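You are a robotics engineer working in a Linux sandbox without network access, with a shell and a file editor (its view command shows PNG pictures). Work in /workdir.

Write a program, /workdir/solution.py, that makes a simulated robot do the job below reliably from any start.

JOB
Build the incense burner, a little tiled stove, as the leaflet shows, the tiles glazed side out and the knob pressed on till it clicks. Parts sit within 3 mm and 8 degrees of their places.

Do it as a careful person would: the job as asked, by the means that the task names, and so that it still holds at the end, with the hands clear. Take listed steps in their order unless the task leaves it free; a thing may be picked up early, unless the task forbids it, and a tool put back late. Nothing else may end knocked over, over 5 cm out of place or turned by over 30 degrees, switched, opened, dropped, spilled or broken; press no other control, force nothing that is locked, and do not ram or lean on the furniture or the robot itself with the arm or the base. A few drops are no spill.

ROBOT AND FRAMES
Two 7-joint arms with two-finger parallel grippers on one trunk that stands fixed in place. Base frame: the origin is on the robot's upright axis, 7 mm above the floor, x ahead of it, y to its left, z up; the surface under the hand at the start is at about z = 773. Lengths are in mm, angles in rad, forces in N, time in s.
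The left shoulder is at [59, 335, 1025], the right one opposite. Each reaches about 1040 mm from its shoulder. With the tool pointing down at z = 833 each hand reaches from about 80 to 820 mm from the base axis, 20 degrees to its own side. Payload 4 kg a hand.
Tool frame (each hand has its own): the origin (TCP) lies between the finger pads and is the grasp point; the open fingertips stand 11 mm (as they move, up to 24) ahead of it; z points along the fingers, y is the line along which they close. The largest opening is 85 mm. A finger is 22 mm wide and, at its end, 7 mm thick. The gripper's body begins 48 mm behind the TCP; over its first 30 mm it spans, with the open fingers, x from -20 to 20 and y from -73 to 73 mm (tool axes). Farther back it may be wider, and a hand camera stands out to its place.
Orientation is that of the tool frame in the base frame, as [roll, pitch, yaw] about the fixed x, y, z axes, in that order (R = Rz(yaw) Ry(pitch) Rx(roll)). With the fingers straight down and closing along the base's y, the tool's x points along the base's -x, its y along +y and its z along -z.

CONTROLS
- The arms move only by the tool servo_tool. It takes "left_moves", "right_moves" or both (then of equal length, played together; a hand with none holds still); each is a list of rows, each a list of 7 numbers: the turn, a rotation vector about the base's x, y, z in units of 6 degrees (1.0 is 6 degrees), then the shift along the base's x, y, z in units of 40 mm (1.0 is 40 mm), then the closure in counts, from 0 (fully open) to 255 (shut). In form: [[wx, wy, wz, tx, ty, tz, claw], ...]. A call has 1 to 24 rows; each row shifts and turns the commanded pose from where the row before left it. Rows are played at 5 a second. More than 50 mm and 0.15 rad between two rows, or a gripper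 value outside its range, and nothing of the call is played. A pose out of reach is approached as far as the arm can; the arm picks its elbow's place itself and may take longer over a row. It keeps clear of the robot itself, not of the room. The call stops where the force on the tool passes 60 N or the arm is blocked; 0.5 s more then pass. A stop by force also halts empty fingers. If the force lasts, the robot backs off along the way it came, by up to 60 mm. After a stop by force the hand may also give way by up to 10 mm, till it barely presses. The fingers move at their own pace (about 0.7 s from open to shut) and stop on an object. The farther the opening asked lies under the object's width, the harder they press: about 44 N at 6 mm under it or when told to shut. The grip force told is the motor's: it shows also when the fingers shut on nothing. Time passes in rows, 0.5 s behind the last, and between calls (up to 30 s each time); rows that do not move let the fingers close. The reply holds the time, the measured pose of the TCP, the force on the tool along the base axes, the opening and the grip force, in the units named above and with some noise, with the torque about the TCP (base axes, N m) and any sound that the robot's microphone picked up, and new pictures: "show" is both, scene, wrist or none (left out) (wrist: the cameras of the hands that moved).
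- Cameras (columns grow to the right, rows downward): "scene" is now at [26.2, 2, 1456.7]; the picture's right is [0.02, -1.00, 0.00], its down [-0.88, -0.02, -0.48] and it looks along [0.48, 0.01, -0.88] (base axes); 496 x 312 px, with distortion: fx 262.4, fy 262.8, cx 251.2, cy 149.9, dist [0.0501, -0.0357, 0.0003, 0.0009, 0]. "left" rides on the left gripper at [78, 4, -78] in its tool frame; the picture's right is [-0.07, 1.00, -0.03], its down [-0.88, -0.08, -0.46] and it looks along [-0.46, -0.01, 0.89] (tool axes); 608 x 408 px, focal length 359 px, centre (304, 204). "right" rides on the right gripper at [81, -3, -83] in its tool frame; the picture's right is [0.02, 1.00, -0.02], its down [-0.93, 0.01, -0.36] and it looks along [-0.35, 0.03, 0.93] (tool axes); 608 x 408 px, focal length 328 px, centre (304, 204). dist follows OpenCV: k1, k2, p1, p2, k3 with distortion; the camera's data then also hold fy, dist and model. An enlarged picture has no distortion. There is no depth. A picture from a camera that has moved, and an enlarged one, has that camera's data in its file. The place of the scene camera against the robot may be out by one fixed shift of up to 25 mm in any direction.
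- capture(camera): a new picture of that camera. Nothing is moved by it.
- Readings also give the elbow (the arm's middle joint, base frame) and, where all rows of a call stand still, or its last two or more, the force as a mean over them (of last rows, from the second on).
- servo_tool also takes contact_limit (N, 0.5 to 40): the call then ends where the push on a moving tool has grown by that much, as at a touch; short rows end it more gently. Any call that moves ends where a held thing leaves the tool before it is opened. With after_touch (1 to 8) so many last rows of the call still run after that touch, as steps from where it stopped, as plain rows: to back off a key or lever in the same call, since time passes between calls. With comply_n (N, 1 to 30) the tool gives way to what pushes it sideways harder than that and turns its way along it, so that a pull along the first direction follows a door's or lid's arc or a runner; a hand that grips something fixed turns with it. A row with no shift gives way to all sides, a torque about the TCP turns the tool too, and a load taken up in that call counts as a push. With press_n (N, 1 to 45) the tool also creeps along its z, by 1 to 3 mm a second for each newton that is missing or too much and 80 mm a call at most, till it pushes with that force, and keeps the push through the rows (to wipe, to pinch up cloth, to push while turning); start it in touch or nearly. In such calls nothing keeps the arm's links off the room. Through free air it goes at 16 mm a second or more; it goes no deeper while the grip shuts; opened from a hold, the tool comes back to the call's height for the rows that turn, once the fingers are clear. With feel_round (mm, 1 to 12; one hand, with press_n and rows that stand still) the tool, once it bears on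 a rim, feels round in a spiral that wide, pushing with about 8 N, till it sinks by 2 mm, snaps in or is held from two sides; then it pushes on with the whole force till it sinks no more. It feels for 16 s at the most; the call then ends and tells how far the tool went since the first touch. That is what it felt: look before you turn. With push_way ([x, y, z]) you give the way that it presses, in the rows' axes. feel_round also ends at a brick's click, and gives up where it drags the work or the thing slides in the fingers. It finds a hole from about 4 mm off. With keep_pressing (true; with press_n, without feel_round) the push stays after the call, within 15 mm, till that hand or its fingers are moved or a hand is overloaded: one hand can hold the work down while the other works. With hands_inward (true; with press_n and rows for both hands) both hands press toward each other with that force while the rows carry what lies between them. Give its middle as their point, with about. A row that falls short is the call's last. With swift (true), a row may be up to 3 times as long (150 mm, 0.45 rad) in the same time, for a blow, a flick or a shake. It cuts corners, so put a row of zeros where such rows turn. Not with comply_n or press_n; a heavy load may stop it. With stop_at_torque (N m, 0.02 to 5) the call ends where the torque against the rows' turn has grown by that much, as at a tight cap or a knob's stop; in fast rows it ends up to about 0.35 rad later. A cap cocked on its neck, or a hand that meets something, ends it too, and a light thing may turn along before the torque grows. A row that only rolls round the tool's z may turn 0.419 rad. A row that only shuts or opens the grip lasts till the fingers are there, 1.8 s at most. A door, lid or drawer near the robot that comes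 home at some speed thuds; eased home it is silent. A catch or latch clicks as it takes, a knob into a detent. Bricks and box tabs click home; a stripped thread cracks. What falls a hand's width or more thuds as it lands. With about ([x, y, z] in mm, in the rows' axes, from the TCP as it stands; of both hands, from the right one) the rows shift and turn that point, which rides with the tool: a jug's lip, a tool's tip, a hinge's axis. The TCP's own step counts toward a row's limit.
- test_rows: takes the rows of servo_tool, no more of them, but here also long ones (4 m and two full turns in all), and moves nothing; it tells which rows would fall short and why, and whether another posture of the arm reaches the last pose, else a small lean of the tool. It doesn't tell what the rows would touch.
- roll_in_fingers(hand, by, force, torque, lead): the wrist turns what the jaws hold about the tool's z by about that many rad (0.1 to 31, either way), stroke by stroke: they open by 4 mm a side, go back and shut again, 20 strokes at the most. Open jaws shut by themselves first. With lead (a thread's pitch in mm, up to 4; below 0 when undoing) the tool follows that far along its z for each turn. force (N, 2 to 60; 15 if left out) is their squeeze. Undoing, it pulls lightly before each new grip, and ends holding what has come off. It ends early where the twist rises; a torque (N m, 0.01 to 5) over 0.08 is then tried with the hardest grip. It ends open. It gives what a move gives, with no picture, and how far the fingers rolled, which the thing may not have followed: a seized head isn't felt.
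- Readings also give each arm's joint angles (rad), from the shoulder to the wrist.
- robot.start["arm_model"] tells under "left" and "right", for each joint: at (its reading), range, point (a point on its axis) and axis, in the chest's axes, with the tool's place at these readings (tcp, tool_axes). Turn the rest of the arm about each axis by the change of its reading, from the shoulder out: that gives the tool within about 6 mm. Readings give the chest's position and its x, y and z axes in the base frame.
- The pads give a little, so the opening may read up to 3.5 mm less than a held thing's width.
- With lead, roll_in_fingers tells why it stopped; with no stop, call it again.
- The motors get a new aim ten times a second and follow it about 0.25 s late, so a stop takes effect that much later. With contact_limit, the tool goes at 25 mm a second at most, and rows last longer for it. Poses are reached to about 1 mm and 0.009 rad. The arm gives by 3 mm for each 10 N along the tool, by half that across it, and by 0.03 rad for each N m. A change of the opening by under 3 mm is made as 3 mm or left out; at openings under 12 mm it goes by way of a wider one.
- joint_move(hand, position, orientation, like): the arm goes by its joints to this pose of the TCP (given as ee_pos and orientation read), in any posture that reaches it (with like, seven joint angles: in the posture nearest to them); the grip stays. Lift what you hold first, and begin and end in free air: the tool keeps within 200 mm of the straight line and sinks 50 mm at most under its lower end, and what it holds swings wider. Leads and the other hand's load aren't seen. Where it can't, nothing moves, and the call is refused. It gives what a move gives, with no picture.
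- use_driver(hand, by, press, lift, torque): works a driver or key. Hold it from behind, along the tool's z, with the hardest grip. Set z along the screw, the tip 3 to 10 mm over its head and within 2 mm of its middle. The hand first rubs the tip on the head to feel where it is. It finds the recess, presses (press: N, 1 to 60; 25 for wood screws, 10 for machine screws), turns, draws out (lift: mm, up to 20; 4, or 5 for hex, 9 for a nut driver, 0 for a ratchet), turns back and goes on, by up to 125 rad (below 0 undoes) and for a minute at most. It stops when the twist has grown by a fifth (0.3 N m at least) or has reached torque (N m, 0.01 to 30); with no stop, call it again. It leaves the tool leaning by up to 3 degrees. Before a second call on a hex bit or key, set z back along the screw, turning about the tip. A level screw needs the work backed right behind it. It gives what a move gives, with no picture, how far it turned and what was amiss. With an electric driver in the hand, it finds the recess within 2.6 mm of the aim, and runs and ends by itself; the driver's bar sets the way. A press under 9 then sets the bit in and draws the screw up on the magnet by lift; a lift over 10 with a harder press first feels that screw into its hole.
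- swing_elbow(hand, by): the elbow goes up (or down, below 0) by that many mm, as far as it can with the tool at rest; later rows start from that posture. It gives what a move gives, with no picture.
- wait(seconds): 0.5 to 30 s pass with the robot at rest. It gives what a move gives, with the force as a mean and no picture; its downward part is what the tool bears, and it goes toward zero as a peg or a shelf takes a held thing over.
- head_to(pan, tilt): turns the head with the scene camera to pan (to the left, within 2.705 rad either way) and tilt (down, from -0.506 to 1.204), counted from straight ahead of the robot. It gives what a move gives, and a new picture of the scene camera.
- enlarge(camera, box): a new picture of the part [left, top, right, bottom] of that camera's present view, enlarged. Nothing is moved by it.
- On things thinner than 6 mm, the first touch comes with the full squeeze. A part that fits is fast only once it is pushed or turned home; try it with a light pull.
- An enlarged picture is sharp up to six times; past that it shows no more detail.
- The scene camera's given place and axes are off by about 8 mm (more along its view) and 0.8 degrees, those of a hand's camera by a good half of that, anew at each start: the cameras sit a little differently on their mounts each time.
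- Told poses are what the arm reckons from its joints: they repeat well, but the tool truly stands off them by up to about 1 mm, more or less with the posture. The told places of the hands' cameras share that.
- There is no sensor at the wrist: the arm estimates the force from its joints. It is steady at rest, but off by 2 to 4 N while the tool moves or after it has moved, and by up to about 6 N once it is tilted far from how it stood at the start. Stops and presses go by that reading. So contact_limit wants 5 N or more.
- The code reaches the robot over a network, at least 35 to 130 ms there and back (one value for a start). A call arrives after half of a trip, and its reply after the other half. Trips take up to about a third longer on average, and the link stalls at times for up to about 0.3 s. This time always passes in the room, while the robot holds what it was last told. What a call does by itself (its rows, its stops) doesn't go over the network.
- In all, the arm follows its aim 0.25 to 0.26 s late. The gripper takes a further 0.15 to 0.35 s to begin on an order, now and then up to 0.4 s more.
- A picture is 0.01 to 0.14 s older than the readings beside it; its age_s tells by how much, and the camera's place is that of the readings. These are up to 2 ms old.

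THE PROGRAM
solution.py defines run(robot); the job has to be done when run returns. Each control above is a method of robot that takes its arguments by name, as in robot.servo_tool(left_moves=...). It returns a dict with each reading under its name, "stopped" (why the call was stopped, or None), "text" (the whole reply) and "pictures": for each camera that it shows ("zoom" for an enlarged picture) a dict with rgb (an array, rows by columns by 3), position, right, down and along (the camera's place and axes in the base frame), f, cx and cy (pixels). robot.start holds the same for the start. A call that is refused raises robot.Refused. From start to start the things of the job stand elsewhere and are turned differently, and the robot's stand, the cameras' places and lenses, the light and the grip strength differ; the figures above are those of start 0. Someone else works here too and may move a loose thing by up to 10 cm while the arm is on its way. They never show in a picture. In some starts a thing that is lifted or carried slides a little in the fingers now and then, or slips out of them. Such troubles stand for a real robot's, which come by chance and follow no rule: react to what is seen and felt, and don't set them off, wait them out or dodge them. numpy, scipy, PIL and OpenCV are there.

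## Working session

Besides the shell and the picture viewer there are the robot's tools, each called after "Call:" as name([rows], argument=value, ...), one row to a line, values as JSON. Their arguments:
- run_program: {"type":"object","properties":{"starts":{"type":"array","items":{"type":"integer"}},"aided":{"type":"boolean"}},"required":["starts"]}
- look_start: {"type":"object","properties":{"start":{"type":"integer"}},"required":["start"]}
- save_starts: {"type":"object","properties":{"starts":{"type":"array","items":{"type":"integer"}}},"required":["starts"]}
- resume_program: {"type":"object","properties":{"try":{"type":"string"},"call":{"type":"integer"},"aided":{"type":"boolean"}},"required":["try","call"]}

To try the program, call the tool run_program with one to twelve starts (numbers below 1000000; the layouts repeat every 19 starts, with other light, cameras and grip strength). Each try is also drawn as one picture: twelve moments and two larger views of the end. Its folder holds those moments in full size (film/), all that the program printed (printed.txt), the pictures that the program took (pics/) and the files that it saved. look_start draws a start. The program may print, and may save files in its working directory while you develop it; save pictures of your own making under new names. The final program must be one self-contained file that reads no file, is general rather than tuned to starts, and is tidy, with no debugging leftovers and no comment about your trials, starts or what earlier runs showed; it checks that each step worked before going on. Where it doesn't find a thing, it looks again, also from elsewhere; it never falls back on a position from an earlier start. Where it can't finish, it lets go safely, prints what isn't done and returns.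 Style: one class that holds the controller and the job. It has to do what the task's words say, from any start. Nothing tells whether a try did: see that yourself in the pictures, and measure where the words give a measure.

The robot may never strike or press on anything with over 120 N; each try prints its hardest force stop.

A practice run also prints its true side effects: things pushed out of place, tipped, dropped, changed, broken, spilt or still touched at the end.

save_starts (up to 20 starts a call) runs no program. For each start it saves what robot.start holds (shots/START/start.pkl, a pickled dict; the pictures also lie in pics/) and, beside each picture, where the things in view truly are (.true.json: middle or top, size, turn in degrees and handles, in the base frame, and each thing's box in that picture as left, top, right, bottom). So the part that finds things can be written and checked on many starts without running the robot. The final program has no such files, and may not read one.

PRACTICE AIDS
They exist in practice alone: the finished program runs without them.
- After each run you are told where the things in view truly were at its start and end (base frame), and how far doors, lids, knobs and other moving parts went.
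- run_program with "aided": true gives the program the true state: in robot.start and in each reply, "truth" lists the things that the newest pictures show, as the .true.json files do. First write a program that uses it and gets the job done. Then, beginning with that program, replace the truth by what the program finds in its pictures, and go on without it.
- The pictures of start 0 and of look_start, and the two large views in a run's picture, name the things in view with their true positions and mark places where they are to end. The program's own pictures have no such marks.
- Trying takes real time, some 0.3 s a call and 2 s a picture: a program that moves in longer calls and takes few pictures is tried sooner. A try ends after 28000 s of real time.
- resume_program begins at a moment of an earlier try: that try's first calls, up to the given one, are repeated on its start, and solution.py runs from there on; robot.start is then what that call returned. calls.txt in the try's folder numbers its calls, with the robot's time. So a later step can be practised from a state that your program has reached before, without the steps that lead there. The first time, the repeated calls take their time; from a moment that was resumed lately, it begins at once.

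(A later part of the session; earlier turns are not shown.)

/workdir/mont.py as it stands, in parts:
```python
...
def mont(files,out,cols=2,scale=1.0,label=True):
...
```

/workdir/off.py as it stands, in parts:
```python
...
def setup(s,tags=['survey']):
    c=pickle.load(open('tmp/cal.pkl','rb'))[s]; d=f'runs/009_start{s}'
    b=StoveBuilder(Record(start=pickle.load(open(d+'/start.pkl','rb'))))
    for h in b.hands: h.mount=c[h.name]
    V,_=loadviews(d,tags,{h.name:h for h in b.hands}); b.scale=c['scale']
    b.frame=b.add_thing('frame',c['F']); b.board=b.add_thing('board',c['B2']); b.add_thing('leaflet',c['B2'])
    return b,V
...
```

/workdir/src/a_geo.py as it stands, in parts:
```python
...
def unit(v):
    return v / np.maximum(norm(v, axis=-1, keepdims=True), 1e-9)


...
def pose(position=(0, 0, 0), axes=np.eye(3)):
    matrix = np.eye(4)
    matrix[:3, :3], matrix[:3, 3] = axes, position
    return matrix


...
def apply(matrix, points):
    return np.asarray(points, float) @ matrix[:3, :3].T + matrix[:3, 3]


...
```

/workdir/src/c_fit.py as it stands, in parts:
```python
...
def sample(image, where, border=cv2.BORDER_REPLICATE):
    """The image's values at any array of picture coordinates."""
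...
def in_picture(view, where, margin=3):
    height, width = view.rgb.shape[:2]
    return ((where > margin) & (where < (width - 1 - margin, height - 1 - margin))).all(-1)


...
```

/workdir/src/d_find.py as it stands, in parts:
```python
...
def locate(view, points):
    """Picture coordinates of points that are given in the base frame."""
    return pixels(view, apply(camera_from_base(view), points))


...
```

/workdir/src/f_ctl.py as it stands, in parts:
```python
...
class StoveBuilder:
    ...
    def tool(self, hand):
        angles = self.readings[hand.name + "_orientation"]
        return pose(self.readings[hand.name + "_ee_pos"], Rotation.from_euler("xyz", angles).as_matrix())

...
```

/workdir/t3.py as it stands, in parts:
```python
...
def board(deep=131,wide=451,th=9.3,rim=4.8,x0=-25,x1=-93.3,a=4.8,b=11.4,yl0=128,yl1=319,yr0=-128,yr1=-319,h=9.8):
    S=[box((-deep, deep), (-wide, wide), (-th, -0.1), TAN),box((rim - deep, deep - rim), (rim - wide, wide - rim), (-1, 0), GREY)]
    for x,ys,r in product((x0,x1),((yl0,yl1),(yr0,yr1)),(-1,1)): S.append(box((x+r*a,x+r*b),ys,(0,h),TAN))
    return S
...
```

```bash
cd /workdir && cat src/e_arm.py src/f_ctl.py
```

```text
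# ---------------------------------------------------------------- the arms' reach

DOWN = np.diag([-1.0, 1.0, -1.0])
UPPER_ARM, FOREARM, WRIST_TO_TOOL = 420.8, 314.3, 309.5


def tool_axes(spin, pitch=0.0, roll=0.0):
    """Fingers down, spun about the upright, then tipped about the tool's y and x."""
    return rot(Z * spin) @ DOWN @ rot(Y * pitch) @ rot(X * roll)


def lean_and_spin(tool):
    lean = shortest_turn(-Z, tool[:3, 2])
    return rotvec(lean), heading(-lean.T @ tool[:3, 0])


def posture(shoulder, tool):
    """With the elbow up: the margin (mm) to the arm's limits, and the last joint's angle."""
    reach = tool[:3, 3] - WRIST_TO_TOOL * tool[:3, 2] - shoulder
    span = norm(reach)
    way = reach / span
    along = (UPPER_ARM ** 2 - FOREARM ** 2 + span ** 2) / (2 * span)
    up = Z + 0.25 * np.sign(shoulder[1]) * Y
    elbow = along * way + np.sqrt(max(UPPER_ARM ** 2 - along ** 2, 1.0)) * unit(up - (up @ way) * way)
    forearm = unit(reach - elbow) @ tool[:3, :3]
    bend = np.arccos(np.clip(forearm[2], -1, 1))
    margin = min(span - 250, 722 - span, (bend - 0.22) * 200, (1.98 - bend) * 200, reach[0] - 90)
    return margin, heading(forearm)


def straight_path(start, end, extra_spin=0.0, step=42.0):
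    """Poses from start (left out) to end, one for each row, slower at both ends."""
    (lean, spin), (end_lean, end_spin) = lean_and_spin(start), lean_and_spin(end)
    swing, shift = wrap(end_spin - spin) + extra_spin, end[:3, 3] - start[:3, 3]
    rows = max(norm(shift) / step, (abs(swing) + norm(end_lean - lean)) / 0.14)
    lengths = np.r_[0.5, np.ones(int(np.ceil(rows)) - 1), 0.5] if rows > 0.5 else np.ones(1)
    return [pose(start[:3, 3] + s * shift, rot(lean + s * (end_lean - lean)) @ tool_axes(spin + s * swing))
            for s in np.cumsum(lengths) / lengths.sum()]


class Setback(Exception):
    """A step did not work; the job looks again and has another go."""


class StoveBuilder:
    """The controller of both arms, and the job."""

    def __init__(self, robot):
        self.robot = robot
        self.readings = robot.start
        self.hands = []
        for name, side in (("left", 1), ("right", -1)):
            picture = robot.start["pictures"][name]
            shoulder = np.add(robot.start["chest position"], robot.start["arm_model"][name]["point"][1])
            hand = Record(name=name, side=side, shoulder=shoulder, claw=0, load=None, grip=None, parked=False, grey=None,
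                          focal=picture["f"], size=np.array(picture["rgb"].shape[1::-1]))
            hand.aim = self.tool(hand)
            hand.told_mount = hand.mount = inverse(hand.aim) @ self.camera_pose(picture)
            self.hands.append(hand)
        self.scale = 1.0
        self.shapes = {}
        self.things, self.missing, self.seats = [], [], []
        self.frame = self.board = None

    # ------------------------------------------------------------ readings and rows

    def tool(self, hand):
        angles = self.readings[hand.name + "_orientation"]
        return pose(self.readings[hand.name + "_ee_pos"], Rotation.from_euler("xyz", angles).as_matrix())

    def gap(self, hand):
        return self.readings[hand.name + "_finger_gap"]

    def play(self, hand, path, gap=None, **options):
        """Sends a path as rows. Returns why it was stopped, or None."""
        if gap is not None:
            hand.claw = int(np.clip(round(255 * (1 - gap / 85)), 0, 255))
        hand.parked = False
        for first in range(0, len(path), 24):
            poses = [hand.aim] + path[first:first + 24]
            rows = [np.r_[rotvec(b @ inverse(a)) / np.radians(6), (b - a)[:3, 3] / 40].tolist() + [hand.claw]
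                    for a, b in zip(poses, poses[1:])]
            self.readings = self.robot.servo_tool(**{hand.name + "_moves": rows}, **options)
            tool, hand.aim = self.tool(hand), poses[-1]
            if self.readings["stopped"] or "press_n" in options:
                way = tool[:3, 2] if "press_n" in options else unit((poses[-1] - poses[0])[:3, 3])
                hand.aim = pose(way * (way @ (tool - hand.aim)[:3, 3])) @ hand.aim
            astray = norm((tool - hand.aim)[:3, 3]) > 6 or norm(rotvec(tool @ inverse(hand.aim))) > 0.05
            if astray:
                hand.aim = tool
            if self.readings["stopped"] or astray:
                return self.readings["stopped"] or "the arm fell short"
        return None

    def glide(self, hand, goal, step=42.0, **options):
        return self.play(hand, straight_path(hand.aim, goal, step=step), **options)

    def shift(self, hand, by, step=42.0, **options):
        return self.glide(hand, pose(by) @ hand.aim, step, **options)

    def set_gap(self, hand, gap):
        self.play(hand, [hand.aim], gap)

    def rest(self, seconds=0.5):
        self.readings = self.robot.wait(seconds=seconds)

    # ------------------------------------------------------------ keeping clear of things

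    def shape(self, kind):
        if kind not in self.shapes:
            spacing = {"board": 10, "leaflet": 60, "frame": 3, "cornice": 2.5, "cone": 1, "knob": 1}.get(kind, 1.5)
            self.shapes[kind] = make_shape(SOLIDS[kind], 1 if kind == "leaflet" else self.scale, spacing, 1.5 * spacing)
        return self.shapes[kind]

    def add_thing(self, kind, place):
        thing = Record(kind=kind, pose=place, built=kind == "frame", misses=[], plate=np.zeros(2))
        self.things.append(thing)
        return thing

    def loose(self, *kinds):
        return [thing for thing in self.things if thing.kind in kinds and not thing.built]

    def middle(self, thing):
        return apply(thing.pose, self.shape(thing.kind).middle)

    def others(self, *apart_from):
        return [thing for thing in self.things if not any(thing is other for other in apart_from)]

    def clearance(self, points, apart_from=(), enough=30.0):
        """The least distance from the points to the known things, up to enough."""
        least = enough
        for thing in self.others(*apart_from):
            shape = self.shape(thing.kind)
            local = apply(inverse(thing.pose), points)
            near = ((local > shape.low - least) & (local < shape.high + least)).all(1)
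            if near.any():
                least = min(least, depths(shape, local[near]).min())
        if self.board:
            least = min(least, points[:, 2].min() - self.board.pose[2, 3] + BOARD_THICKNESS)
        return least

    def outline(self, hand):
        """Points all over the hand and its load, in the tool frame."""
        points = hand_model(round(self.gap(hand))).points
        if hand.load:
            shape = self.shape(hand.load.kind)
            points = np.vstack([points, apply(hand.grip, np.vstack([shape.corners[::3], shape.skin[::6]]))])
        return points

    def reachable(self, hand, tool, margin=0.0):
        room, last_joint = posture(hand.shoulder, tool)
        return room > margin and abs(last_joint) < 2.95

    def can_follow(self, hand, path):
        """Whether the arm stays within its limits all along a path."""
        room, last_joint = np.array([posture(hand.shoulder, tool) for tool in [hand.aim] + path]).T
        last_joint = np.unwrap(np.r_[-hand.side * self.readings[hand.name + "_joint angles"][6], last_joint])[1:]
        return room.min() > min(room[0], 0) - 4 and abs(last_joint).max() < max(3.1, abs(last_joint[0]) + 0.1)

    def route(self, hand, goal, gap=None):
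        """The lowest clear path that goes up, across and down to the goal."""
        start, points = hand.aim, self.outline(hand)
        if gap is not None:
            points = np.vstack([points, hand_model(round(gap)).fingers.edge])

        def room(tool):
            return self.clearance(apply(tool, points), [hand.load])

        needed = min(18, room(start) - 2, room(goal) - 2)
        lowest = min(start[2, 3], goal[2, 3])
        for bow, height in product((0, 90, -90), lowest + np.r_[0:100:20, 100:301:40]):
            corners = [pose(Z * max(height - tool[2, 3], 0)) @ tool for tool in (start, goal)]
            for extra_spin in (0, -2 * np.pi, 2 * np.pi):
                across = straight_path(*corners, extra_spin, step=42 if bow == 0 else 25)
                if bow and len(across) < 12:
                    continue
                across = [pose(X * bow * np.sin(np.pi * (k + 1) / len(across))) @ tool for k, tool in enumerate(across)]
                up = straight_path(start, corners[0]) if height > start[2, 3] else []
                down = straight_path(corners[1], goal) if height > goal[2, 3] else []
                path = up + across + down
                if self.can_follow(hand, path) and all(room(b) > needed and room((a + b) / 2) > needed
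                                                       for a, b in zip([start] + path, path)):
                    return path
        raise Setback(f"no clear way for the {hand.name} hand")

    def travel(self, hand, goal, gap=None):
        """Takes the hand through free air to the goal, with the other hand out of its way."""
        for other in self.hands:
            if other is not hand and not other.parked:
                self.park(other)
        self.follow(hand, goal, gap)

    def follow(self, hand, goal, gap=None):
        stopped = self.play(hand, self.route(hand, goal, gap), gap)
        if stopped:
            raise Setback(f"the {hand.name} hand did not arrive: {stopped}")

    def park(self, hand):
        self.follow(hand, pose(hand.shoulder + (330, 200 * hand.side, 30), tool_axes(1.3 * hand.side)))
        hand.parked = True

    # ------------------------------------------------------------ taking pictures

    @staticmethod
    def camera_pose(picture):
        axes = np.c_[picture["right"], picture["down"], picture["along"]]
        return pose(picture["position"], Rotation.from_matrix(axes).as_matrix())

    def enlarged(self, hand, low, high):
        window = np.r_[low, high].round().astype(int).tolist()
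        return self.robot.enlarge(camera=hand.name, box=window)["pictures"]["zoom"]

    def as_view(self, hand, picture, rgb):
        return Record(hand=hand, rgb=rgb, focal=picture["f"], centre=np.array([picture["cx"], picture["cy"]]) - 0.5,
                      tool=self.camera_pose(picture) @ inverse(hand.told_mount), gap=self.gap(hand), colours=None,
                      tone=toned(rgb, rgb.shape != picture["rgb"].shape))

    def wide_view(self, hand, fine=False):
        """All that the hand's camera sees; a fine view is pieced together from four enlargements."""
        count = 2 if fine else 1
        part = hand.size / count
        pieces = [[self.enlarged(hand, part * (i, j), part * (i + 1, j + 1)) for i in range(count)] for j in range(count)]
        return self.as_view(hand, pieces[0][0], np.vstack([np.hstack([p["rgb"] for p in row]) for row in pieces]))

    def close_view(self, hand, points, margin=10.0):
        """An enlargement that shows these points, and margin mm around them."""
        seen = apply(inverse(self.tool(hand) @ hand.mount), points)
        where = pixels(Record(focal=hand.focal, centre=hand.size / 2), seen)
        extent = np.ptp(where, axis=0) + 2 * margin * hand.focal / max(seen[:, 2].mean(), 50)
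        half = hand.size / 2 * np.clip((extent / hand.size).max(), 0.2, 1)
        middle = np.clip((where.min(0) + where.max(0)) / 2, half, hand.size - half)
        picture = self.enlarged(hand, middle - half, middle + half)
        return self.as_view(hand, picture, picture["rgb"])

    def face(self, hand, target, distance, spin, pitch=0.0, roll=0.0):
        """Points the hand's camera at the target, as nearly with this attitude as the arm can."""
        sight = unit(hand.mount[:3, :3] @ (0, -0.12, 1))
        points = self.outline(hand)
        changes = product((0, -0.4, 0.4, -0.9, 0.9), *[(0, -0.15, 0.15, -0.3, 0.3, -0.5, 0.5)] * 2, (0, -0.15, 0.2, 0.5))
        for a, b, c, farther in sorted(changes, key=lambda change: norm(np.multiply(change, (0.5, 1, 1, 1.5)))):
            axes = tool_axes(spin + a, pitch + b, roll + c)
            tool = pose(target - axes @ (hand.mount[:3, 3] + sight * distance * (1 + farther)), axes)
            if self.reachable(hand, tool, 20) and self.clearance(apply(tool, points), [hand.load]) > 25:
                self.travel(hand, tool, None if hand.load else 85)
                self.rest()
                return
        raise Setback(f"the {hand.name} hand finds no place to look from")
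```

```bash
cd /workdir && cat src/g_see.py dev_tail.py exp.py off.py devlib.py t8.py
```

```text
    # ------------------------------------------------------------ measuring things

    def read_colours(self, view):
        """Sorts a view's pixels by colour, with the board as the grey card."""
        if view.colours is None:
            where = locate(view, apply(self.board.pose, lattice(np.arange(-115, 116, 5), np.arange(-425, 426, 5))))
            tones = sample(view.tone, where[in_picture(view, where)])
            if view.hand.grey is not None:
                change = 2 * np.log(tones / view.hand.grey)
                tones = tones[(np.ptp(change, axis=1) < 0.12) & (abs(change[:, 1]) < 0.4)]
            if len(tones) > 250:
                view.hand.grey = np.median(tones, axis=0)
            height = (view.tool @ view.hand.mount)[2, 3] - self.board.pose[2, 3]
            view.colours = np.dstack([colour_maps(view, view.hand.grey), edge_maps(view, round(view.focal / height))])

    def screens(self, view, middle, radius, apart_from=()):
        """The fingers, and the things that may hide some of this ball from the camera."""
        camera = camera_from_base(view)
        way = unit(apply(camera, middle))
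        screens = [finger_screen(view)]
        for thing in self.others(*apart_from):
            shape = self.shape(thing.kind)
            place = inverse(view.hand.mount) @ view.hand.grip if thing is view.hand.load else camera @ thing.pose
            if norm(np.cross(way, apply(place, shape.middle))) < shape.radius + radius:
                screens.append((shape, place, -0.3))
        return screens

    def measure(self, kind, place, views, apart_from=(), spread=LOOSE, reaches=(2.5, 2, 1.5, 1, 1, 0.7), axes=np.eye(3)):
        """Fits a part to the views, from a pose near its own. The quality tells how well it fits (up to 1)."""
        shape = self.shape(kind)
        centred = place @ pose(shape.middle)

        def moved(change):
            return nudged(centred, np.r_[axes @ change[:3], axes @ change[3:]]) @ pose(-shape.middle)

        sights = [(view, shape, lambda change, camera=camera_from_base(view): camera @ moved(change),
                   self.screens(view, centred[:3, 3], shape.radius, apart_from))
                  for view in views if in_picture(view, locate(view, apply(place, shape.edge[::20]))).any()]
        fit = fit_edges(sights, spread, reaches)
        matches = [[0.0] * 4]
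        for view, _, to_camera, screens in sights:
            self.read_colours(view)
            matches.append(colour_matches(view, shape, to_camera(fit.values), screens))
        fit.kind, fit.pose, fit.colour = kind, moved(fit.values), np.concatenate(matches).mean()
        fit.quality = fit.share * fit.count / (fit.count + 15) * fit.colour ** 0.4
        return fit

    def improve(self, fit, views, apart_from=(), enough=0.68):
        """Fits again from shifted and tipped poses for as long as that helps."""
        shape = self.shape(fit.kind)
        changes = np.diag([3.5] * 3 + [min(0.4, 8 / shape.radius)] * 3)
        for _ in range(4):
            if fit.quality > enough:
                break
            starts = [fit.pose @ nudged(pose(shape.middle), change) @ pose(-shape.middle)
                      for change in np.vstack([changes, -changes, np.zeros(6)])]
            best = max((self.measure(fit.kind, start, views, apart_from) for start in starts), key=lambda f: f.quality)
            gain, fit = best.quality - fit.quality, best
            if gain < 0.03:
                break
        return fit

    def overlaps(self, kind, place, other, margin=-1.5):
        """Whether a good share of a part's surface lies inside another thing, grown by the margin."""
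        shape, other_shape = self.shape(kind), self.shape(other.kind)
        if norm(apply(place, shape.middle) - self.middle(other)) > shape.radius + other_shape.radius:
            return False
        points = (shape.skin + margin * shape.normal)[::len(shape.skin) // 100 + 1]
        return (depths(other_shape, apply(inverse(other.pose) @ place, points)).min(1) < 0).mean() > 0.1

    def search(self, kind, views, count, middle, half, fallen=False):
        """The best fits of a kind of part, within half (along the board's x and y) of the middle."""
        shape, cell = self.shape(kind), 2.0 if self.shape(kind).radius < 40 else 3.5
        levels = (-9, -4.5, 0, 5, 10.5, 16) if fallen else (-9, -4.5, 0)
        centre = apply(inverse(self.board.pose), middle)
        xs, ys = (np.arange(centre[k] - half[k], centre[k] + half[k], cell) for k in (0, 1))
        field = apply(self.board.pose, [lattice(xs, ys, level) for level in levels])
        for view in views:
            self.read_colours(view)
        guesses = []
        for up, colour in RESTS[kind] + FALLS[kind] * fallen:
            solids = [(apply(thing.pose, corners), own) for thing in self.things
                      for corners, own in zip(self.shape(thing.kind).solids, self.shape(thing.kind).colours)]
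            top = self.board.pose[2, 3]
            solids = [corners for corners, own in solids if corners[:, 2].max() > top + (2 if own == colour else 20)]
            period = PERIODS.get(kind) if abs(up[2]) == 1 else 2 * np.pi
            guesses += sightings(views, [open_sight(view, solids) for view in views], shape, (up, colour), period, field, cell)
        fits = []
        for _, place in sorted(guesses, key=lambda guess: -guess[0]):
            near = [fit for fit in fits if self.overlaps(kind, place, fit)]
            alike = [fit for fit in near if fit.pose[2, :3] @ place[2, :3] > 0.7]
            if len(alike) < 3 and all(fit.quality < 0.6 for fit in near) and len(fits) < 5 * count + 20:
                place = self.measure(kind, place, views, spread=LEVEL, reaches=(2, 2, 1.5, 1)).pose
                fits.append(self.measure(kind, place, views, reaches=(1.2, 1, 0.7, 0.7)))
        chosen = []
        for fit in sorted(fits, key=lambda fit: -fit.quality):
            taken = any(self.overlaps(kind, fit.pose, other, margin) for other in chosen for margin in (-1.5, 2.5))
            taken |= any(self.overlaps(kind, fit.pose, other, -3) for other in self.others(self.board))
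            if not taken and len(chosen) < count + 2:
                chosen.append(self.improve(fit, views, enough=0.6))
        return [fit for fit in sorted(chosen, key=lambda fit: -fit.quality) if fit.quality > 0.44][:count]

    # ------------------------------------------------------------ getting to know the scene

    def spot_frame(self, hand, near):
        """Finds the frame roughly from high above, looking from other sides if need be."""
        for dx, dy, spin in ((0, 0, 0.7), (-60, 60, 1.6), (60, -60, 1.2), (-40, -150, 0.7), (0, 180, 1.2)):
            self.face(hand, near + (dx, dy, 0), 430, hand.side * spin, 0.2)
            view = self.wide_view(hand)
            place, likeness = match_frame(view, near + (dx, dy, 0), 180, np.radians(np.arange(0, 360, 5)))
            if likeness > 0.65:
                return place, view
        raise Setback("the frame is not in sight")

    def calibrate(self):
        """Measures the frame, the kit's size and where the cameras truly sit, from views all round the frame."""
        self.things, self.board, self.scale, self.shapes = [], None, 1.0, {}
        rough, view = self.spot_frame(self.hands[1], np.array([460.0, 60.0, 785.0]))
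        self.frame = self.add_thing("frame", rough)
        self.add_thing("leaflet", pose(rough[:3, 3] - 60 * X))
        views = [view]
        for hand in self.hands[::-1]:
            for distance, spin, pitch, roll in ((260, 0.3, -0.25, 0), (230, 0.8, 0.45, 0), (330, 1.57, -0.2, 0.4),
                                                (350, 1.7, 0.35, -0.2), (210, 2.9, 0.15, 0)):
                self.face(hand, self.middle(self.frame), distance, hand.side * spin, pitch, hand.side * roll)
                views.append(self.wide_view(hand))
        spread = np.array([20, 20, 20, 1e-4, 1e-4, 0.1] + [5, 5, 5, 0.01, 0.01, 0.01] * 2 + [0.03])

        def mount(hand, values):
            return nudged(hand.told_mount, values[6:12] if hand.side > 0 else values[12:18])

        def to_camera(view, values):
            return inverse(view.tool @ mount(view.hand, values)) @ nudged(rough, values) @ np.diag([1 + values[18]] * 3 + [1])

        def misfit(shares):
            seen = [pixels(view, apply(to_camera(view, shares * spread), marks)) for view in views]
            return np.r_[shares, np.subtract(seen, matched).ravel() / 4]

        marks, yaws = [(-40, 0, BASE_TOP), (40, 0, BASE_TOP)], heading(rough[:3, 0]) + np.radians([-4, -2, 0, 2, 4])
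        matched = [locate(view, apply(match_frame(view, rough[:3, 3], 35, yaws)[0], marks)) for view in views]
        start = least_squares(misfit, np.zeros(len(spread)), loss="soft_l1").x * spread
        sights = [(view, self.shape("frame"), partial(to_camera, view), [finger_screen(view, 8)]) for view in views]
        fit = fit_edges(sights, spread, (6, 5, 4, 4, 3, 3, 2, 2, 1.5, 1, 0.7, 0.7), start)
        if np.sort(fit.shares)[1] < 0.45 or abs(fit.values[18]) > 0.12:
            raise Setback("the views of the frame do not agree")
        for hand in self.hands:
            hand.mount = mount(hand, fit.values)
        self.frame.pose, self.scale, self.shapes = nudged(rough, fit.values), 1 + fit.values[18], {}
        self.board = self.add_thing("board", pose(self.frame.pose[:3, 3] - 20 * X))
        beside = apply(self.frame.pose, self.scale * lattice(np.arange(-150, 151, 6), np.arange(-105, 106, 6), 1)).reshape(-1, 3)
        beside = beside[depths(self.shape("frame"), apply(inverse(self.frame.pose), beside)).min(1) > 15]
        beside = beside[abs(beside[:, 0] - self.board.pose[0, 3]) < 70]
        for hand in self.hands:
            tones = [sample(view.tone, locate(view, beside)) for view in views if view.hand is hand]
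            hand.grey = np.median(np.vstack(tones), axis=0)

    def sweep(self):
        """Fine views of the whole board and the table around it."""
        views = []
        for hand in self.hands:
            for across, roll in ((130, -0.3), (90, 0.3), (290, 0.3), (290, -0.3), (430, 0)):
                self.face(hand, apply(self.board.pose, (-15, hand.side * across, 0)), 350, hand.side * 1.57, 0.3, hand.side * roll)
                views.append(self.wide_view(hand, fine=True))
                self.read_colours(views[-1])
        return views

    def survey(self):
        """Finds the board and the loose parts."""
        self.things, self.missing = [thing for thing in self.things if thing.kind not in KIT], []
        views = self.sweep()
        place, likeness = match_board(views, self.scale, self.frame.pose[:3, 3])
        if likeness < 0.4:
            raise Setback("the board is not in sight")
        fits = [self.measure("board", place @ pose(Y * along), views, [self.board], LEVEL) for along in (-3, 0, 3)]
        for thing in self.loose("board", "leaflet"):
            thing.pose = max(fits, key=lambda fit: fit.share).pose
        for kind, count in KIT.items():
            fits = self.search(kind, views, count, apply(self.board.pose, 30 * X), (200, 480 if kind == "tile" else 570))
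            for fit in fits:
                self.add_thing(kind, fit.pose)
            self.missing += [Record(kind=kind, near=None) for _ in range(count - len(fits))]
        self.tell_door(views)

    def tell_door(self, views):
        """Marks the tile whose glazed face shows a grey plate in these views as the fire door."""
        plate = self.scale * lattice(np.arange(-12, 13, 2), np.arange(22, 31, 2), -4.3).reshape(-1, 3)[:, (0, 2, 1)]
        for tile in self.loose("tile"):
            for view in views:
                to_camera = camera_from_base(view) @ tile.pose
                if unit(inverse(to_camera)[:3, 3])[1] < -0.2:
                    screens = self.screens(view, self.middle(tile), 30, [tile])
                    points = apply(tile.pose, plate[unobstructed(view, self.shape("tile"), to_camera, plate, screens)])
                    greys = sample(np.dstack([view.colours[..., GREY], view.colours[..., DARK]]), locate(view, points))
                    tile.plate += greys.max(1).sum() / 255, len(greys)
        door = max(self.loose("tile"), key=lambda tile: tile.plate[0] / (tile.plate[1] + 10), default=None)
        if door and door.plate[0] > 0.6 * (door.plate[1] + 10):
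            door.kind = "door"

    def seek_door(self):
        """Looks at the glazed faces, those seen least first, until the fire door shows."""
        for tile in sorted(self.loose("tile"), key=lambda tile: tile.plate[1]):
            if self.loose("door"):
                break
            hand = self.nearer_hand(self.middle(tile))
            self.face(hand, self.middle(tile), 200, hand.side * 1.57, 0.2, hand.side * 0.5 * np.sign(tile.pose[0, 1]))
            view = self.wide_view(hand, fine=True)
            self.read_colours(view)
            self.tell_door([view])

    def nearer_hand(self, point):
        return min(self.hands, key=lambda hand: norm(point - hand.shoulder) + 1000 * bool(hand.load))

    def look_around(self, hand, point, distance, fine=True):
        """Views of a place from three sides."""
        views = []
        for spin, pitch, roll in ((1.57, 0.05, 0), (1.3, 0.5, 0.3), (1.8, 0.5, -0.3)):
            self.face(hand, point, distance, hand.side * spin, pitch, hand.side * roll)
            views.append(self.wide_view(hand, fine))
        return views

    def lose(self, thing, near):
        self.things = self.others(thing)
        self.missing.append(Record(kind=thing.kind, near=np.r_[near[:2], self.board.pose[2, 3]]))

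    def find_again(self, entry):
        """Looks for a missing part where it was last seen, and then everywhere."""
        for near in (entry.near, None)[entry.near is None:]:
            if near is None:
                views, near, half = self.sweep(), apply(self.board.pose, 50 * X), (230, 590)
            else:
                views, half = self.look_around(self.nearer_hand(near), near, 300), (150, 150)
            fits = self.search(entry.kind, views, 1, near, half)
            if not fits or fits[0].quality < 0.6:
                fits += self.search(entry.kind, views, 1, near, half, fallen=True)
            if fits:
                self.add_thing(entry.kind, max(fits, key=lambda fit: fit.quality).pose)
                self.missing = [other for other in self.missing if other is not entry]
                return
        entry.near = None

    def move_stove(self, place):
        change = place @ inverse(self.frame.pose)
        for thing in self.things:
            if thing.built:
                thing.pose = change @ thing.pose

    def find_stove(self, hand):
        """Measures anew where the stove stands."""
        views = self.look_around(hand, self.frame.pose[:3, 3], 400, fine=False)
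        yaws, before = heading(self.frame.pose[:3, 0]) + np.radians(np.arange(-75, 76, 3)), self.frame.pose
        fits = []
        for start in [before] + [match_frame(view, before[:3, 3], 130, yaws)[0] for view in views]:
            self.move_stove(start)
            fits.append(self.measure("frame", start, views, [self.frame], LEVEL, (6, 5, 4, 3, 2, 2, 1, 1)))
        best = max(fits, key=lambda fit: fit.share)
        self.move_stove(best.pose if best.share > 0.4 else before)
        if best.share <= 0.4:
            raise Setback("the stove is not in sight")

import pickle,time,traceback
LOG=open('log.txt','w')
def say(*a): print(*a,file=LOG,flush=True)
np.set_printoptions(precision=2,suppress=True,linewidth=200)
class Dev(StoveBuilder):
    tag=''; n=0
    def as_view(self,hand,picture,rgb):
        v=super().as_view(hand,picture,rgb)
        d={k:x for k,x in vars(v).items() if k not in('tone','hand','rgb')}
        d.update(jpg=cv2.imencode('.jpg',rgb[:,:,::-1],[cv2.IMWRITE_JPEG_QUALITY,97,cv2.IMWRITE_JPEG_SAMPLING_FACTOR,cv2.IMWRITE_JPEG_SAMPLING_FACTOR_444])[1],hand=hand.name,tag=self.tag,mount=hand.mount)
        with open('views.pkl','ab') as f: pickle.dump(d,f)
        return v
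    def play(self,hand,path,gap=None,**o):
        r=super().play(hand,path,gap,**o); T=self.tool(hand); s=self.readings; h=hand.name
        say('  ',h[0],len(path),path[-1][:3,3],'err',(T-path[-1])[:3,3],'q',np.array(s[h+'_joint angles']),np.array(posture(hand.shoulder,T)),'t',s['time_s'],r or '')
        return r
def run(robot):
    b=Dev(robot)
    pickle.dump({k:v for k,v in robot.start.items()},open('start.pkl','wb'))
    fr=robot.start['truth'][0]; F=np.array(fr['centre']); z0=fr['foot_top_z'][0]
    try:
      for h in b.hands[::-1]:
        s=h.side
        if s<0:
            b.tag='first'; b.face(h,np.array([460,60,790]),430,s*.7,0.2); b.wide_view(h)
            b.add_thing('frame',pose([*F[:2],z0],rot(Z*np.radians(fr['yaw'])))); b.add_thing('leaflet',pose([F[0]-60,F[1],z0]))
        b.tag='cal'
        for spin,p,r in ((0.3,-0.25,0),(0.8,0.45,0),(1.57,-0.2,0.4),(1.7,0.35,-0.2),(2.9,0.15,0)):
            b.face(h,F,260,s*spin,p,s*r); b.wide_view(h)
        b.tag='survey'
        for dy,r in ((130,-0.3),(90,0.3),(290,0.3),(290,-0.3),(430,0)):
            b.face(h,np.array([F[0]-40,F[1]+s*dy,z0]),350,s*1.57,0.3,s*r); b.wide_view(h,True)
    except Exception: say(traceback.format_exc()); print('failed')
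from devlib import *
import time,sys
exec(''.join(open(f).read() for f in sorted(glob.glob('/workdir/src/*.py'))))
KIND={'model bench':'bench','stove tile':'tile','fire door tile':'tile','stove cornice':'cornice','incense dish':'dish','incense cone':'cone','stove dome':'dome','dome knob':'knob'}
def setup(s,tags=['survey']):
    c=pickle.load(open('tmp/cal.pkl','rb'))[s]; d=f'runs/009_start{s}'
    b=StoveBuilder(Record(start=pickle.load(open(d+'/start.pkl','rb'))))
    for h in b.hands: h.mount=c[h.name]
    V,_=loadviews(d,tags,{h.name:h for h in b.hands}); b.scale=c['scale']
    b.frame=b.add_thing('frame',c['F']); b.board=b.add_thing('board',c['B2']); b.add_thing('leaflet',c['B2'])
    return b,V
def show(b,kind,P,V,n=2,size=200,apart=()):
    sh=b.shape(kind); m=apply(P,sh.middle); R=[]
    for v in V:
        sc=b.screens(v,m,sh.radius,apart); k=len(visible_edges(v,sh,camera_from_base(v)@P,sc))
        if k>5: R.append((k,v,sc))
    R.sort(key=lambda r:-r[0])
    return [draw(v,[(sh,camera_from_base(v)@P,sc)],2,crop=size) for k,v,sc in R[:n]]
import json,glob,pickle,cv2,numpy as np
from scipy.spatial.transform import Rotation as Rot
from mont import mont
def loadpic(f):
    c=json.load(open(f[:-4]+'.json'))
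    for k in ('position','right','down','along'): c[k]=np.array(c[k])
    c['rgb']=cv2.imread(f)[:,:,::-1].copy(); c['file']=f
    return c
def rawortho(c,O,ex,ey,w,h,res):
    xs=np.arange(-w,w,res); ys=np.arange(h,-h,-res)
    X,Y=np.meshgrid(xs,ys); P=np.array(O)+X[...,None]*ex+Y[...,None]*ey-c['position']
    z=P@c['along']; u=c['cx']-.5+c['f']*(P@c['right'])/z; v=c['cy']-.5+c['f']*(P@c['down'])/z
    im=cv2.remap(c['rgb'][:,:,::-1],u.astype('f4'),v.astype('f4'),cv2.INTER_CUBIC)
    return im
def grid(im,w,h,res,step=10):
    o=im.copy()
    for x in range(-int(w//step)*step,int(w)+1,step):
        u=int(round((x+w)/res)); cv2.line(o,(u,0),(u,im.shape[0]),(0,0,255),1); cv2.putText(im,str(x),(u+1,10),0,.35,(255,255,0),1)
    for y in range(-int(h//step)*step,int(h)+1,step):
        v=int(round((h-y)/res)); cv2.line(o,(0,v),(im.shape[1],v),(0,0,255),1); cv2.putText(im,str(y),(1,v-1),0,.35,(255,255,0),1)
    return cv2.addWeighted(im,.75,o,.25,0)
exec(open('/workdir/src/a_geo.py').read()); exec(open('/workdir/src/c_fit.py').read())
def mkview(c,hand,mount,gap=85):
    told=pose(c['position'],Rot.from_matrix(np.c_[c['right'],c['down'],c['along']]).as_matrix())
    v=Record(rgb=c['rgb'],focal=c['f'],centre=np.array([c['cx'],c['cy']])-.5,hand=hand,tool=told@inverse(mount),gap=gap,told=told,file=c.get('file'),tag=c.get('tag'))
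    v.tone=cv2.GaussianBlur(np.sqrt(c['rgb'].astype('f4')/255+.02),(0,0),.7)
    return v
def mounts(s):
    p=pickle.load(open(f'/workdir/shots/{s}/start.pkl','rb')); M={}
    for h in ('left','right'):
        c=p['pictures'][h]
        M[h]=inverse(pose(p[h+'_ee_pos'],Rot.from_euler('xyz',p[h+'_orientation']).as_matrix()))@pose(c['position'],Rot.from_matrix(np.c_[c['right'],c['down'],c['along']]).as_matrix())
    return M
def loadrun(d,s):
    M=mounts(s); V=[]; h='left'
    for f in sorted(glob.glob(d+'/pics/*.png')):
        k=f[:-4].split('_')[-1]
        if k=='scene': continue
        if k!='zoom': h=k
        V.append(mkview(loadpic(f),h,M[h]))
    return V,M
def truth(s): return json.load(open(f'/workdir/shots/{s}/pics/000_scene.true.json'))['things']
def draw(view,items,k=2,crop=None,pad=20):
    im=cv2.resize(view.rgb[:,:,::-1],None,fx=k,fy=k,interpolation=cv2.INTER_CUBIC); W=[]
    for shape,T,screens in items:
        i=visible_edges(view,shape,T,screens)
        if len(i)==0: continue
        w,a=edge_pixels(view,shape,T,i); W.append(w)
        for p in (w+.5)*k-.5: cv2.circle(im,(int(p[0]*8),int(p[1]*8)),5,(255,0,255),-1,cv2.LINE_AA,3)
    if crop and W:
        W=np.vstack(W)*k; lo=np.maximum(W.min(0)-pad,0).astype(int); hi=(W.max(0)+pad).astype(int)
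        im=im[lo[1]:hi[1],lo[0]:hi[0]]
        if crop>1:
            f=crop/max(im.shape[:2]); im=cv2.resize(im,None,fx=f,fy=f,interpolation=cv2.INTER_AREA if f<1 else cv2.INTER_CUBIC)
    return im.copy()
def shapefit(builder,p0,pspread,sights,spread,reaches,start=None,spacing=2.0):
    """sights: (view, place(values), screens). fits shape params too."""
    names=list(p0); p=np.array([p0[n] for n in names],float); pin=p.copy(); ps=np.array([pspread.get(n,1.5) for n in names])
    spread=np.array(spread,float); x=np.zeros(len(spread)) if start is None else np.array(start,float)
    for reach in reaches:
        sol=builder(**dict(zip(names,p))); sh=make_shape(sol,1,spacing,30)
        # express edge samples in terms of two corners
        C=sh.corners; sid=np.repeat(np.arange(len(sol)),[len(s[0]) for s in sol]); ab=[]
        for e,t,n1,n2 in zip(sh.edge,sh.along,sh.one,sh.two):
            d=C-e; s=d@t; on=norm(d-np.outer(s,t),axis=1)<1e-5; got=None
            for k in np.unique(sid[on]):
                m=sid==k
                if (d[m]@n1).max()>1e-4 or (d[m]@n2).max()>1e-4: continue
                A=np.flatnonzero(on&m&(s<0));Bb=np.flatnonzero(on&m&(s>0))
                if len(A) and len(Bb):
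                    a=A[s[A].argmax()];b=Bb[s[Bb].argmin()]; got=(a,b,-s[a]/(s[b]-s[a]))
            ab.append(got)
        ab=np.array(ab); a,b,s=ab[:,0].astype(int),ab[:,1].astype(int),ab[:,2:]
        dE=[]
        for i in range(len(p)):
            q=p.copy(); q[i]+=1e-3*ps[i]; D=np.vstack([z[0] for z in builder(**dict(zip(names,q)))])-C
            dE.append(D[a]*(1-s)+D[b]*s)
        J=[];O=[];W=[];Wd=[];PM=[]
        for v,place,scr in sights:
            T=place(x); idx=visible_edges(v,sh,T,scr)
            if len(idx)<4: continue
            w,ac=edge_pixels(v,sh,T,idx); pm=v.focal/np.median(apply(T,sh.edge[idx])[:,2]); wd=np.clip(reach*pm,1.6,60)
            o,wt=nearest_edges(v,w,ac,wd)
            mv=[pixels(v,apply(place(x+st),sh.edge[idx])) for st in np.diag(spread*1e-3)]+[pixels(v,apply(T,sh.edge[idx]+d[idx])) for d in dE]
            J.append(((np.array(mv)-w)*ac).sum(2).T*1e3);O.append(o);W.append(wt/(1+(.25*pm)**2));Wd.append(np.full(len(o),wd));PM.append(np.full(len(o),pm))
        J,O,W,Wd,PM=map(np.concatenate,(J,O,W,Wd,PM)); st=np.zeros(J.shape[1]); cur=np.r_[x/spread,(p-pin)/ps]
        for _ in range(5):
            tr=W/(1+((O-J@st)/(.5*Wd))**2)**2; N=J.T*tr@J+np.eye(len(st)); st=np.linalg.solve(N,J.T@(tr*O)-cur)
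        x=x+st[:len(x)]*spread; p=p+st[len(x):]*ps
    dev=np.sqrt(np.diag(np.linalg.inv(N)))[len(x):]*ps
    print('med resid mm %.3f'%np.median(abs(O/PM)),' '.join(f'{n}={v:.2f}'+(f'(±{d:.1f})' if d>.1 else '') for n,v,d in zip(names,p,dev)))
    return dict(zip(names,p)),x
np.set_printoptions(precision=3,suppress=True,linewidth=160)
exec(open('/workdir/src/b_models.py').read()); exec(open('/workdir/src/d_find.py').read())
def loadviews(d,tags=None,hands=None):
    V=[]; H=hands or {}
    with open(d+'/views.pkl','rb') as f:
        while True:
            try: r=pickle.load(f)
            except EOFError: break
            if r['hand'] not in H: H[r['hand']]=Record(name=r['hand'],mount=r['mount'],told_mount=r['mount'],load=None)
            if tags and r['tag'] not in tags: continue
            v=Record(**r); v.hand=H[r['hand']]; v.rgb=cv2.imdecode(r['jpg'],1)[:,:,::-1].copy()
            v.tone=toned(v.rgb,len(v.rgb)>500); v.colours=None
            V.append(v)
    return V,H
from off import *
ims=[]
for s in map(int,sys.argv[1:]):
    b,V=setup(s); T=truth(s)
    for kind,n in dict(cornice=1,dome=1,bench=2,dish=1,tile=12,cone=1,knob=1).items():
        t0=time.time(); R=b.search(kind,V,n,*((apply(b.board.pose,(30,0,0)),(200,560)) if kind!='tile' else (b.board.pose[:3,3],(170,450)))); o=[]
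        for i,f in enumerate(R[:n+1]):
            m=apply(f.pose,b.shape(kind).middle); c=[t for t in T if KIND.get(t['name'])==kind]; e=''
            if c:
                t=min(c,key=lambda t:norm(t['centre']-m)); e='d%.1f/%.0f'%(norm(t['centre']-m),np.degrees(wrap(heading(f.pose[:3,0])-np.radians(t['yaw']),PERIODS.get(kind,1e-9))))
            else: e=str(m.round().astype(int))
            o.append(('|' if i==n else '')+'%.2f,q%.2f %s t%.0f'%(f.score,f.quality,e,np.degrees(np.arccos(f.pose[2,2]))))
            if i<n:
                if kind!='tile': ims+=show(b,kind,f.pose,V,1)
                b.add_thing(kind,f.pose)
        print(s,kind,'%.1fs'%(time.time()-t0),'; '.join(o),flush=True)
mont(ims,f'tmp/a{sys.argv[1]}.png',7)
```

```bash
cd /workdir && ls runs runs/009_start0 shots shots/0 shots/0/pics start0/pics tmp | head -150; cat mont.py
```

```text
runs:
002_start1
003_start0
004_start0
005_start0
006_start0
006_start1
006_start2
006_start3
006_start4
006_start5
006_start6
006_start7
006_start8
007_start0
008_start8
009_start0
009_start1
009_start2
009_start3
009_start4
009_start5
009_start6
009_start7
009_start8

runs/009_start0:
calls.txt
film
film.png
log.txt
pics
printed.txt
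solution.py
start.pkl
views.pkl

shots:
0
1
2
3
4
5
6
7
8

shots/0:
pics
start.pkl

shots/0/pics:
000_left.json
000_left.png
000_left.true.json
000_right.json
000_right.png
000_right.true.json
000_scene.json
000_scene.png
000_scene.true.json

start0/pics:
000_left.json
000_left.png
000_right.json
000_right.png
000_scene.json
000_scene.png

tmp:
a.png
a0.png
a4.png
a5.png
b.png
cal.pkl
cal0.pkl
col.pkl
l.txt
o1
o2
import sys,cv2,numpy as np
def mont(files,out,cols=2,scale=1.0,label=True):
    ims=[cv2.imread(f) if isinstance(f,str) else f for f in files]
    ims=[cv2.resize(i,None,fx=scale,fy=scale,interpolation=cv2.INTER_CUBIC if scale>1 else cv2.INTER_AREA) for i in ims]
    h=max(i.shape[0] for i in ims); w=max(i.shape[1] for i in ims)
    rows=(len(ims)+cols-1)//cols
    M=np.zeros((rows*h,cols*w,3),np.uint8)
    for k,i in enumerate(ims):
        if label and isinstance(files[k],str): cv2.putText(i,files[k].split('/')[-1][:-4],(3,12),0,0.4,(0,255,255),1)
        M[k//cols*h:k//cols*h+i.shape[0],k%cols*w:k%cols*w+i.shape[1]]=i
    cv2.imwrite(out,M)
if __name__=='__main__':
    mont(sys.argv[4:],sys.argv[1],int(sys.argv[2]),float(sys.argv[3]))
```

View /workdir/start0/pics/000_scene.png

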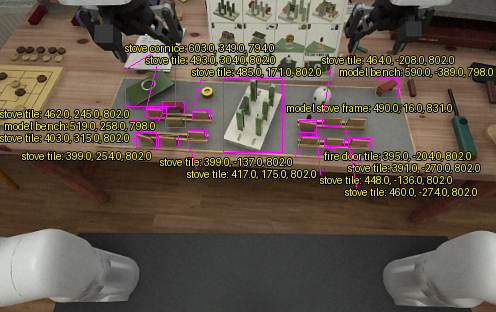

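```bash
cd /workdir && cat > t13.py <<'E'
from off import *
ims=[]
for s in range(9):
    b,V=setup(s,['cal','first','survey'])
    # ortho of the leaflet plane
    best=None
    P0=apply(b.board.pose,(150,-30,0)); 
    ex=-b.board.pose[:3,1]; ey=unit(b.board.pose[:3,:3]@np.array([116,0,284.]))
    xs=np.arange(-210,210,.7); ys=np.arange(310,0,-.7); Xs,Ys=np.meshgrid(xs,ys); P=P0+Xs[...,None]*ex+Ys[...,None]*ey
    sc=[in_picture(v,locate(v,P[::10,::10])).mean()*abs(unit((v.tool@v.hand.mount)[:3,3]-P.mean((0,1)))@np.cross(ex,ey)) for v in V]
    v=V[int(np.argmax(sc))]
    ims.append(sample(v.rgb[:,:,::-1].copy(),locate(v,P),cv2.BORDER_CONSTANT))
mont(ims,'tmp/a.png',3)
E
python t13.py
```

```text
(no output)
```

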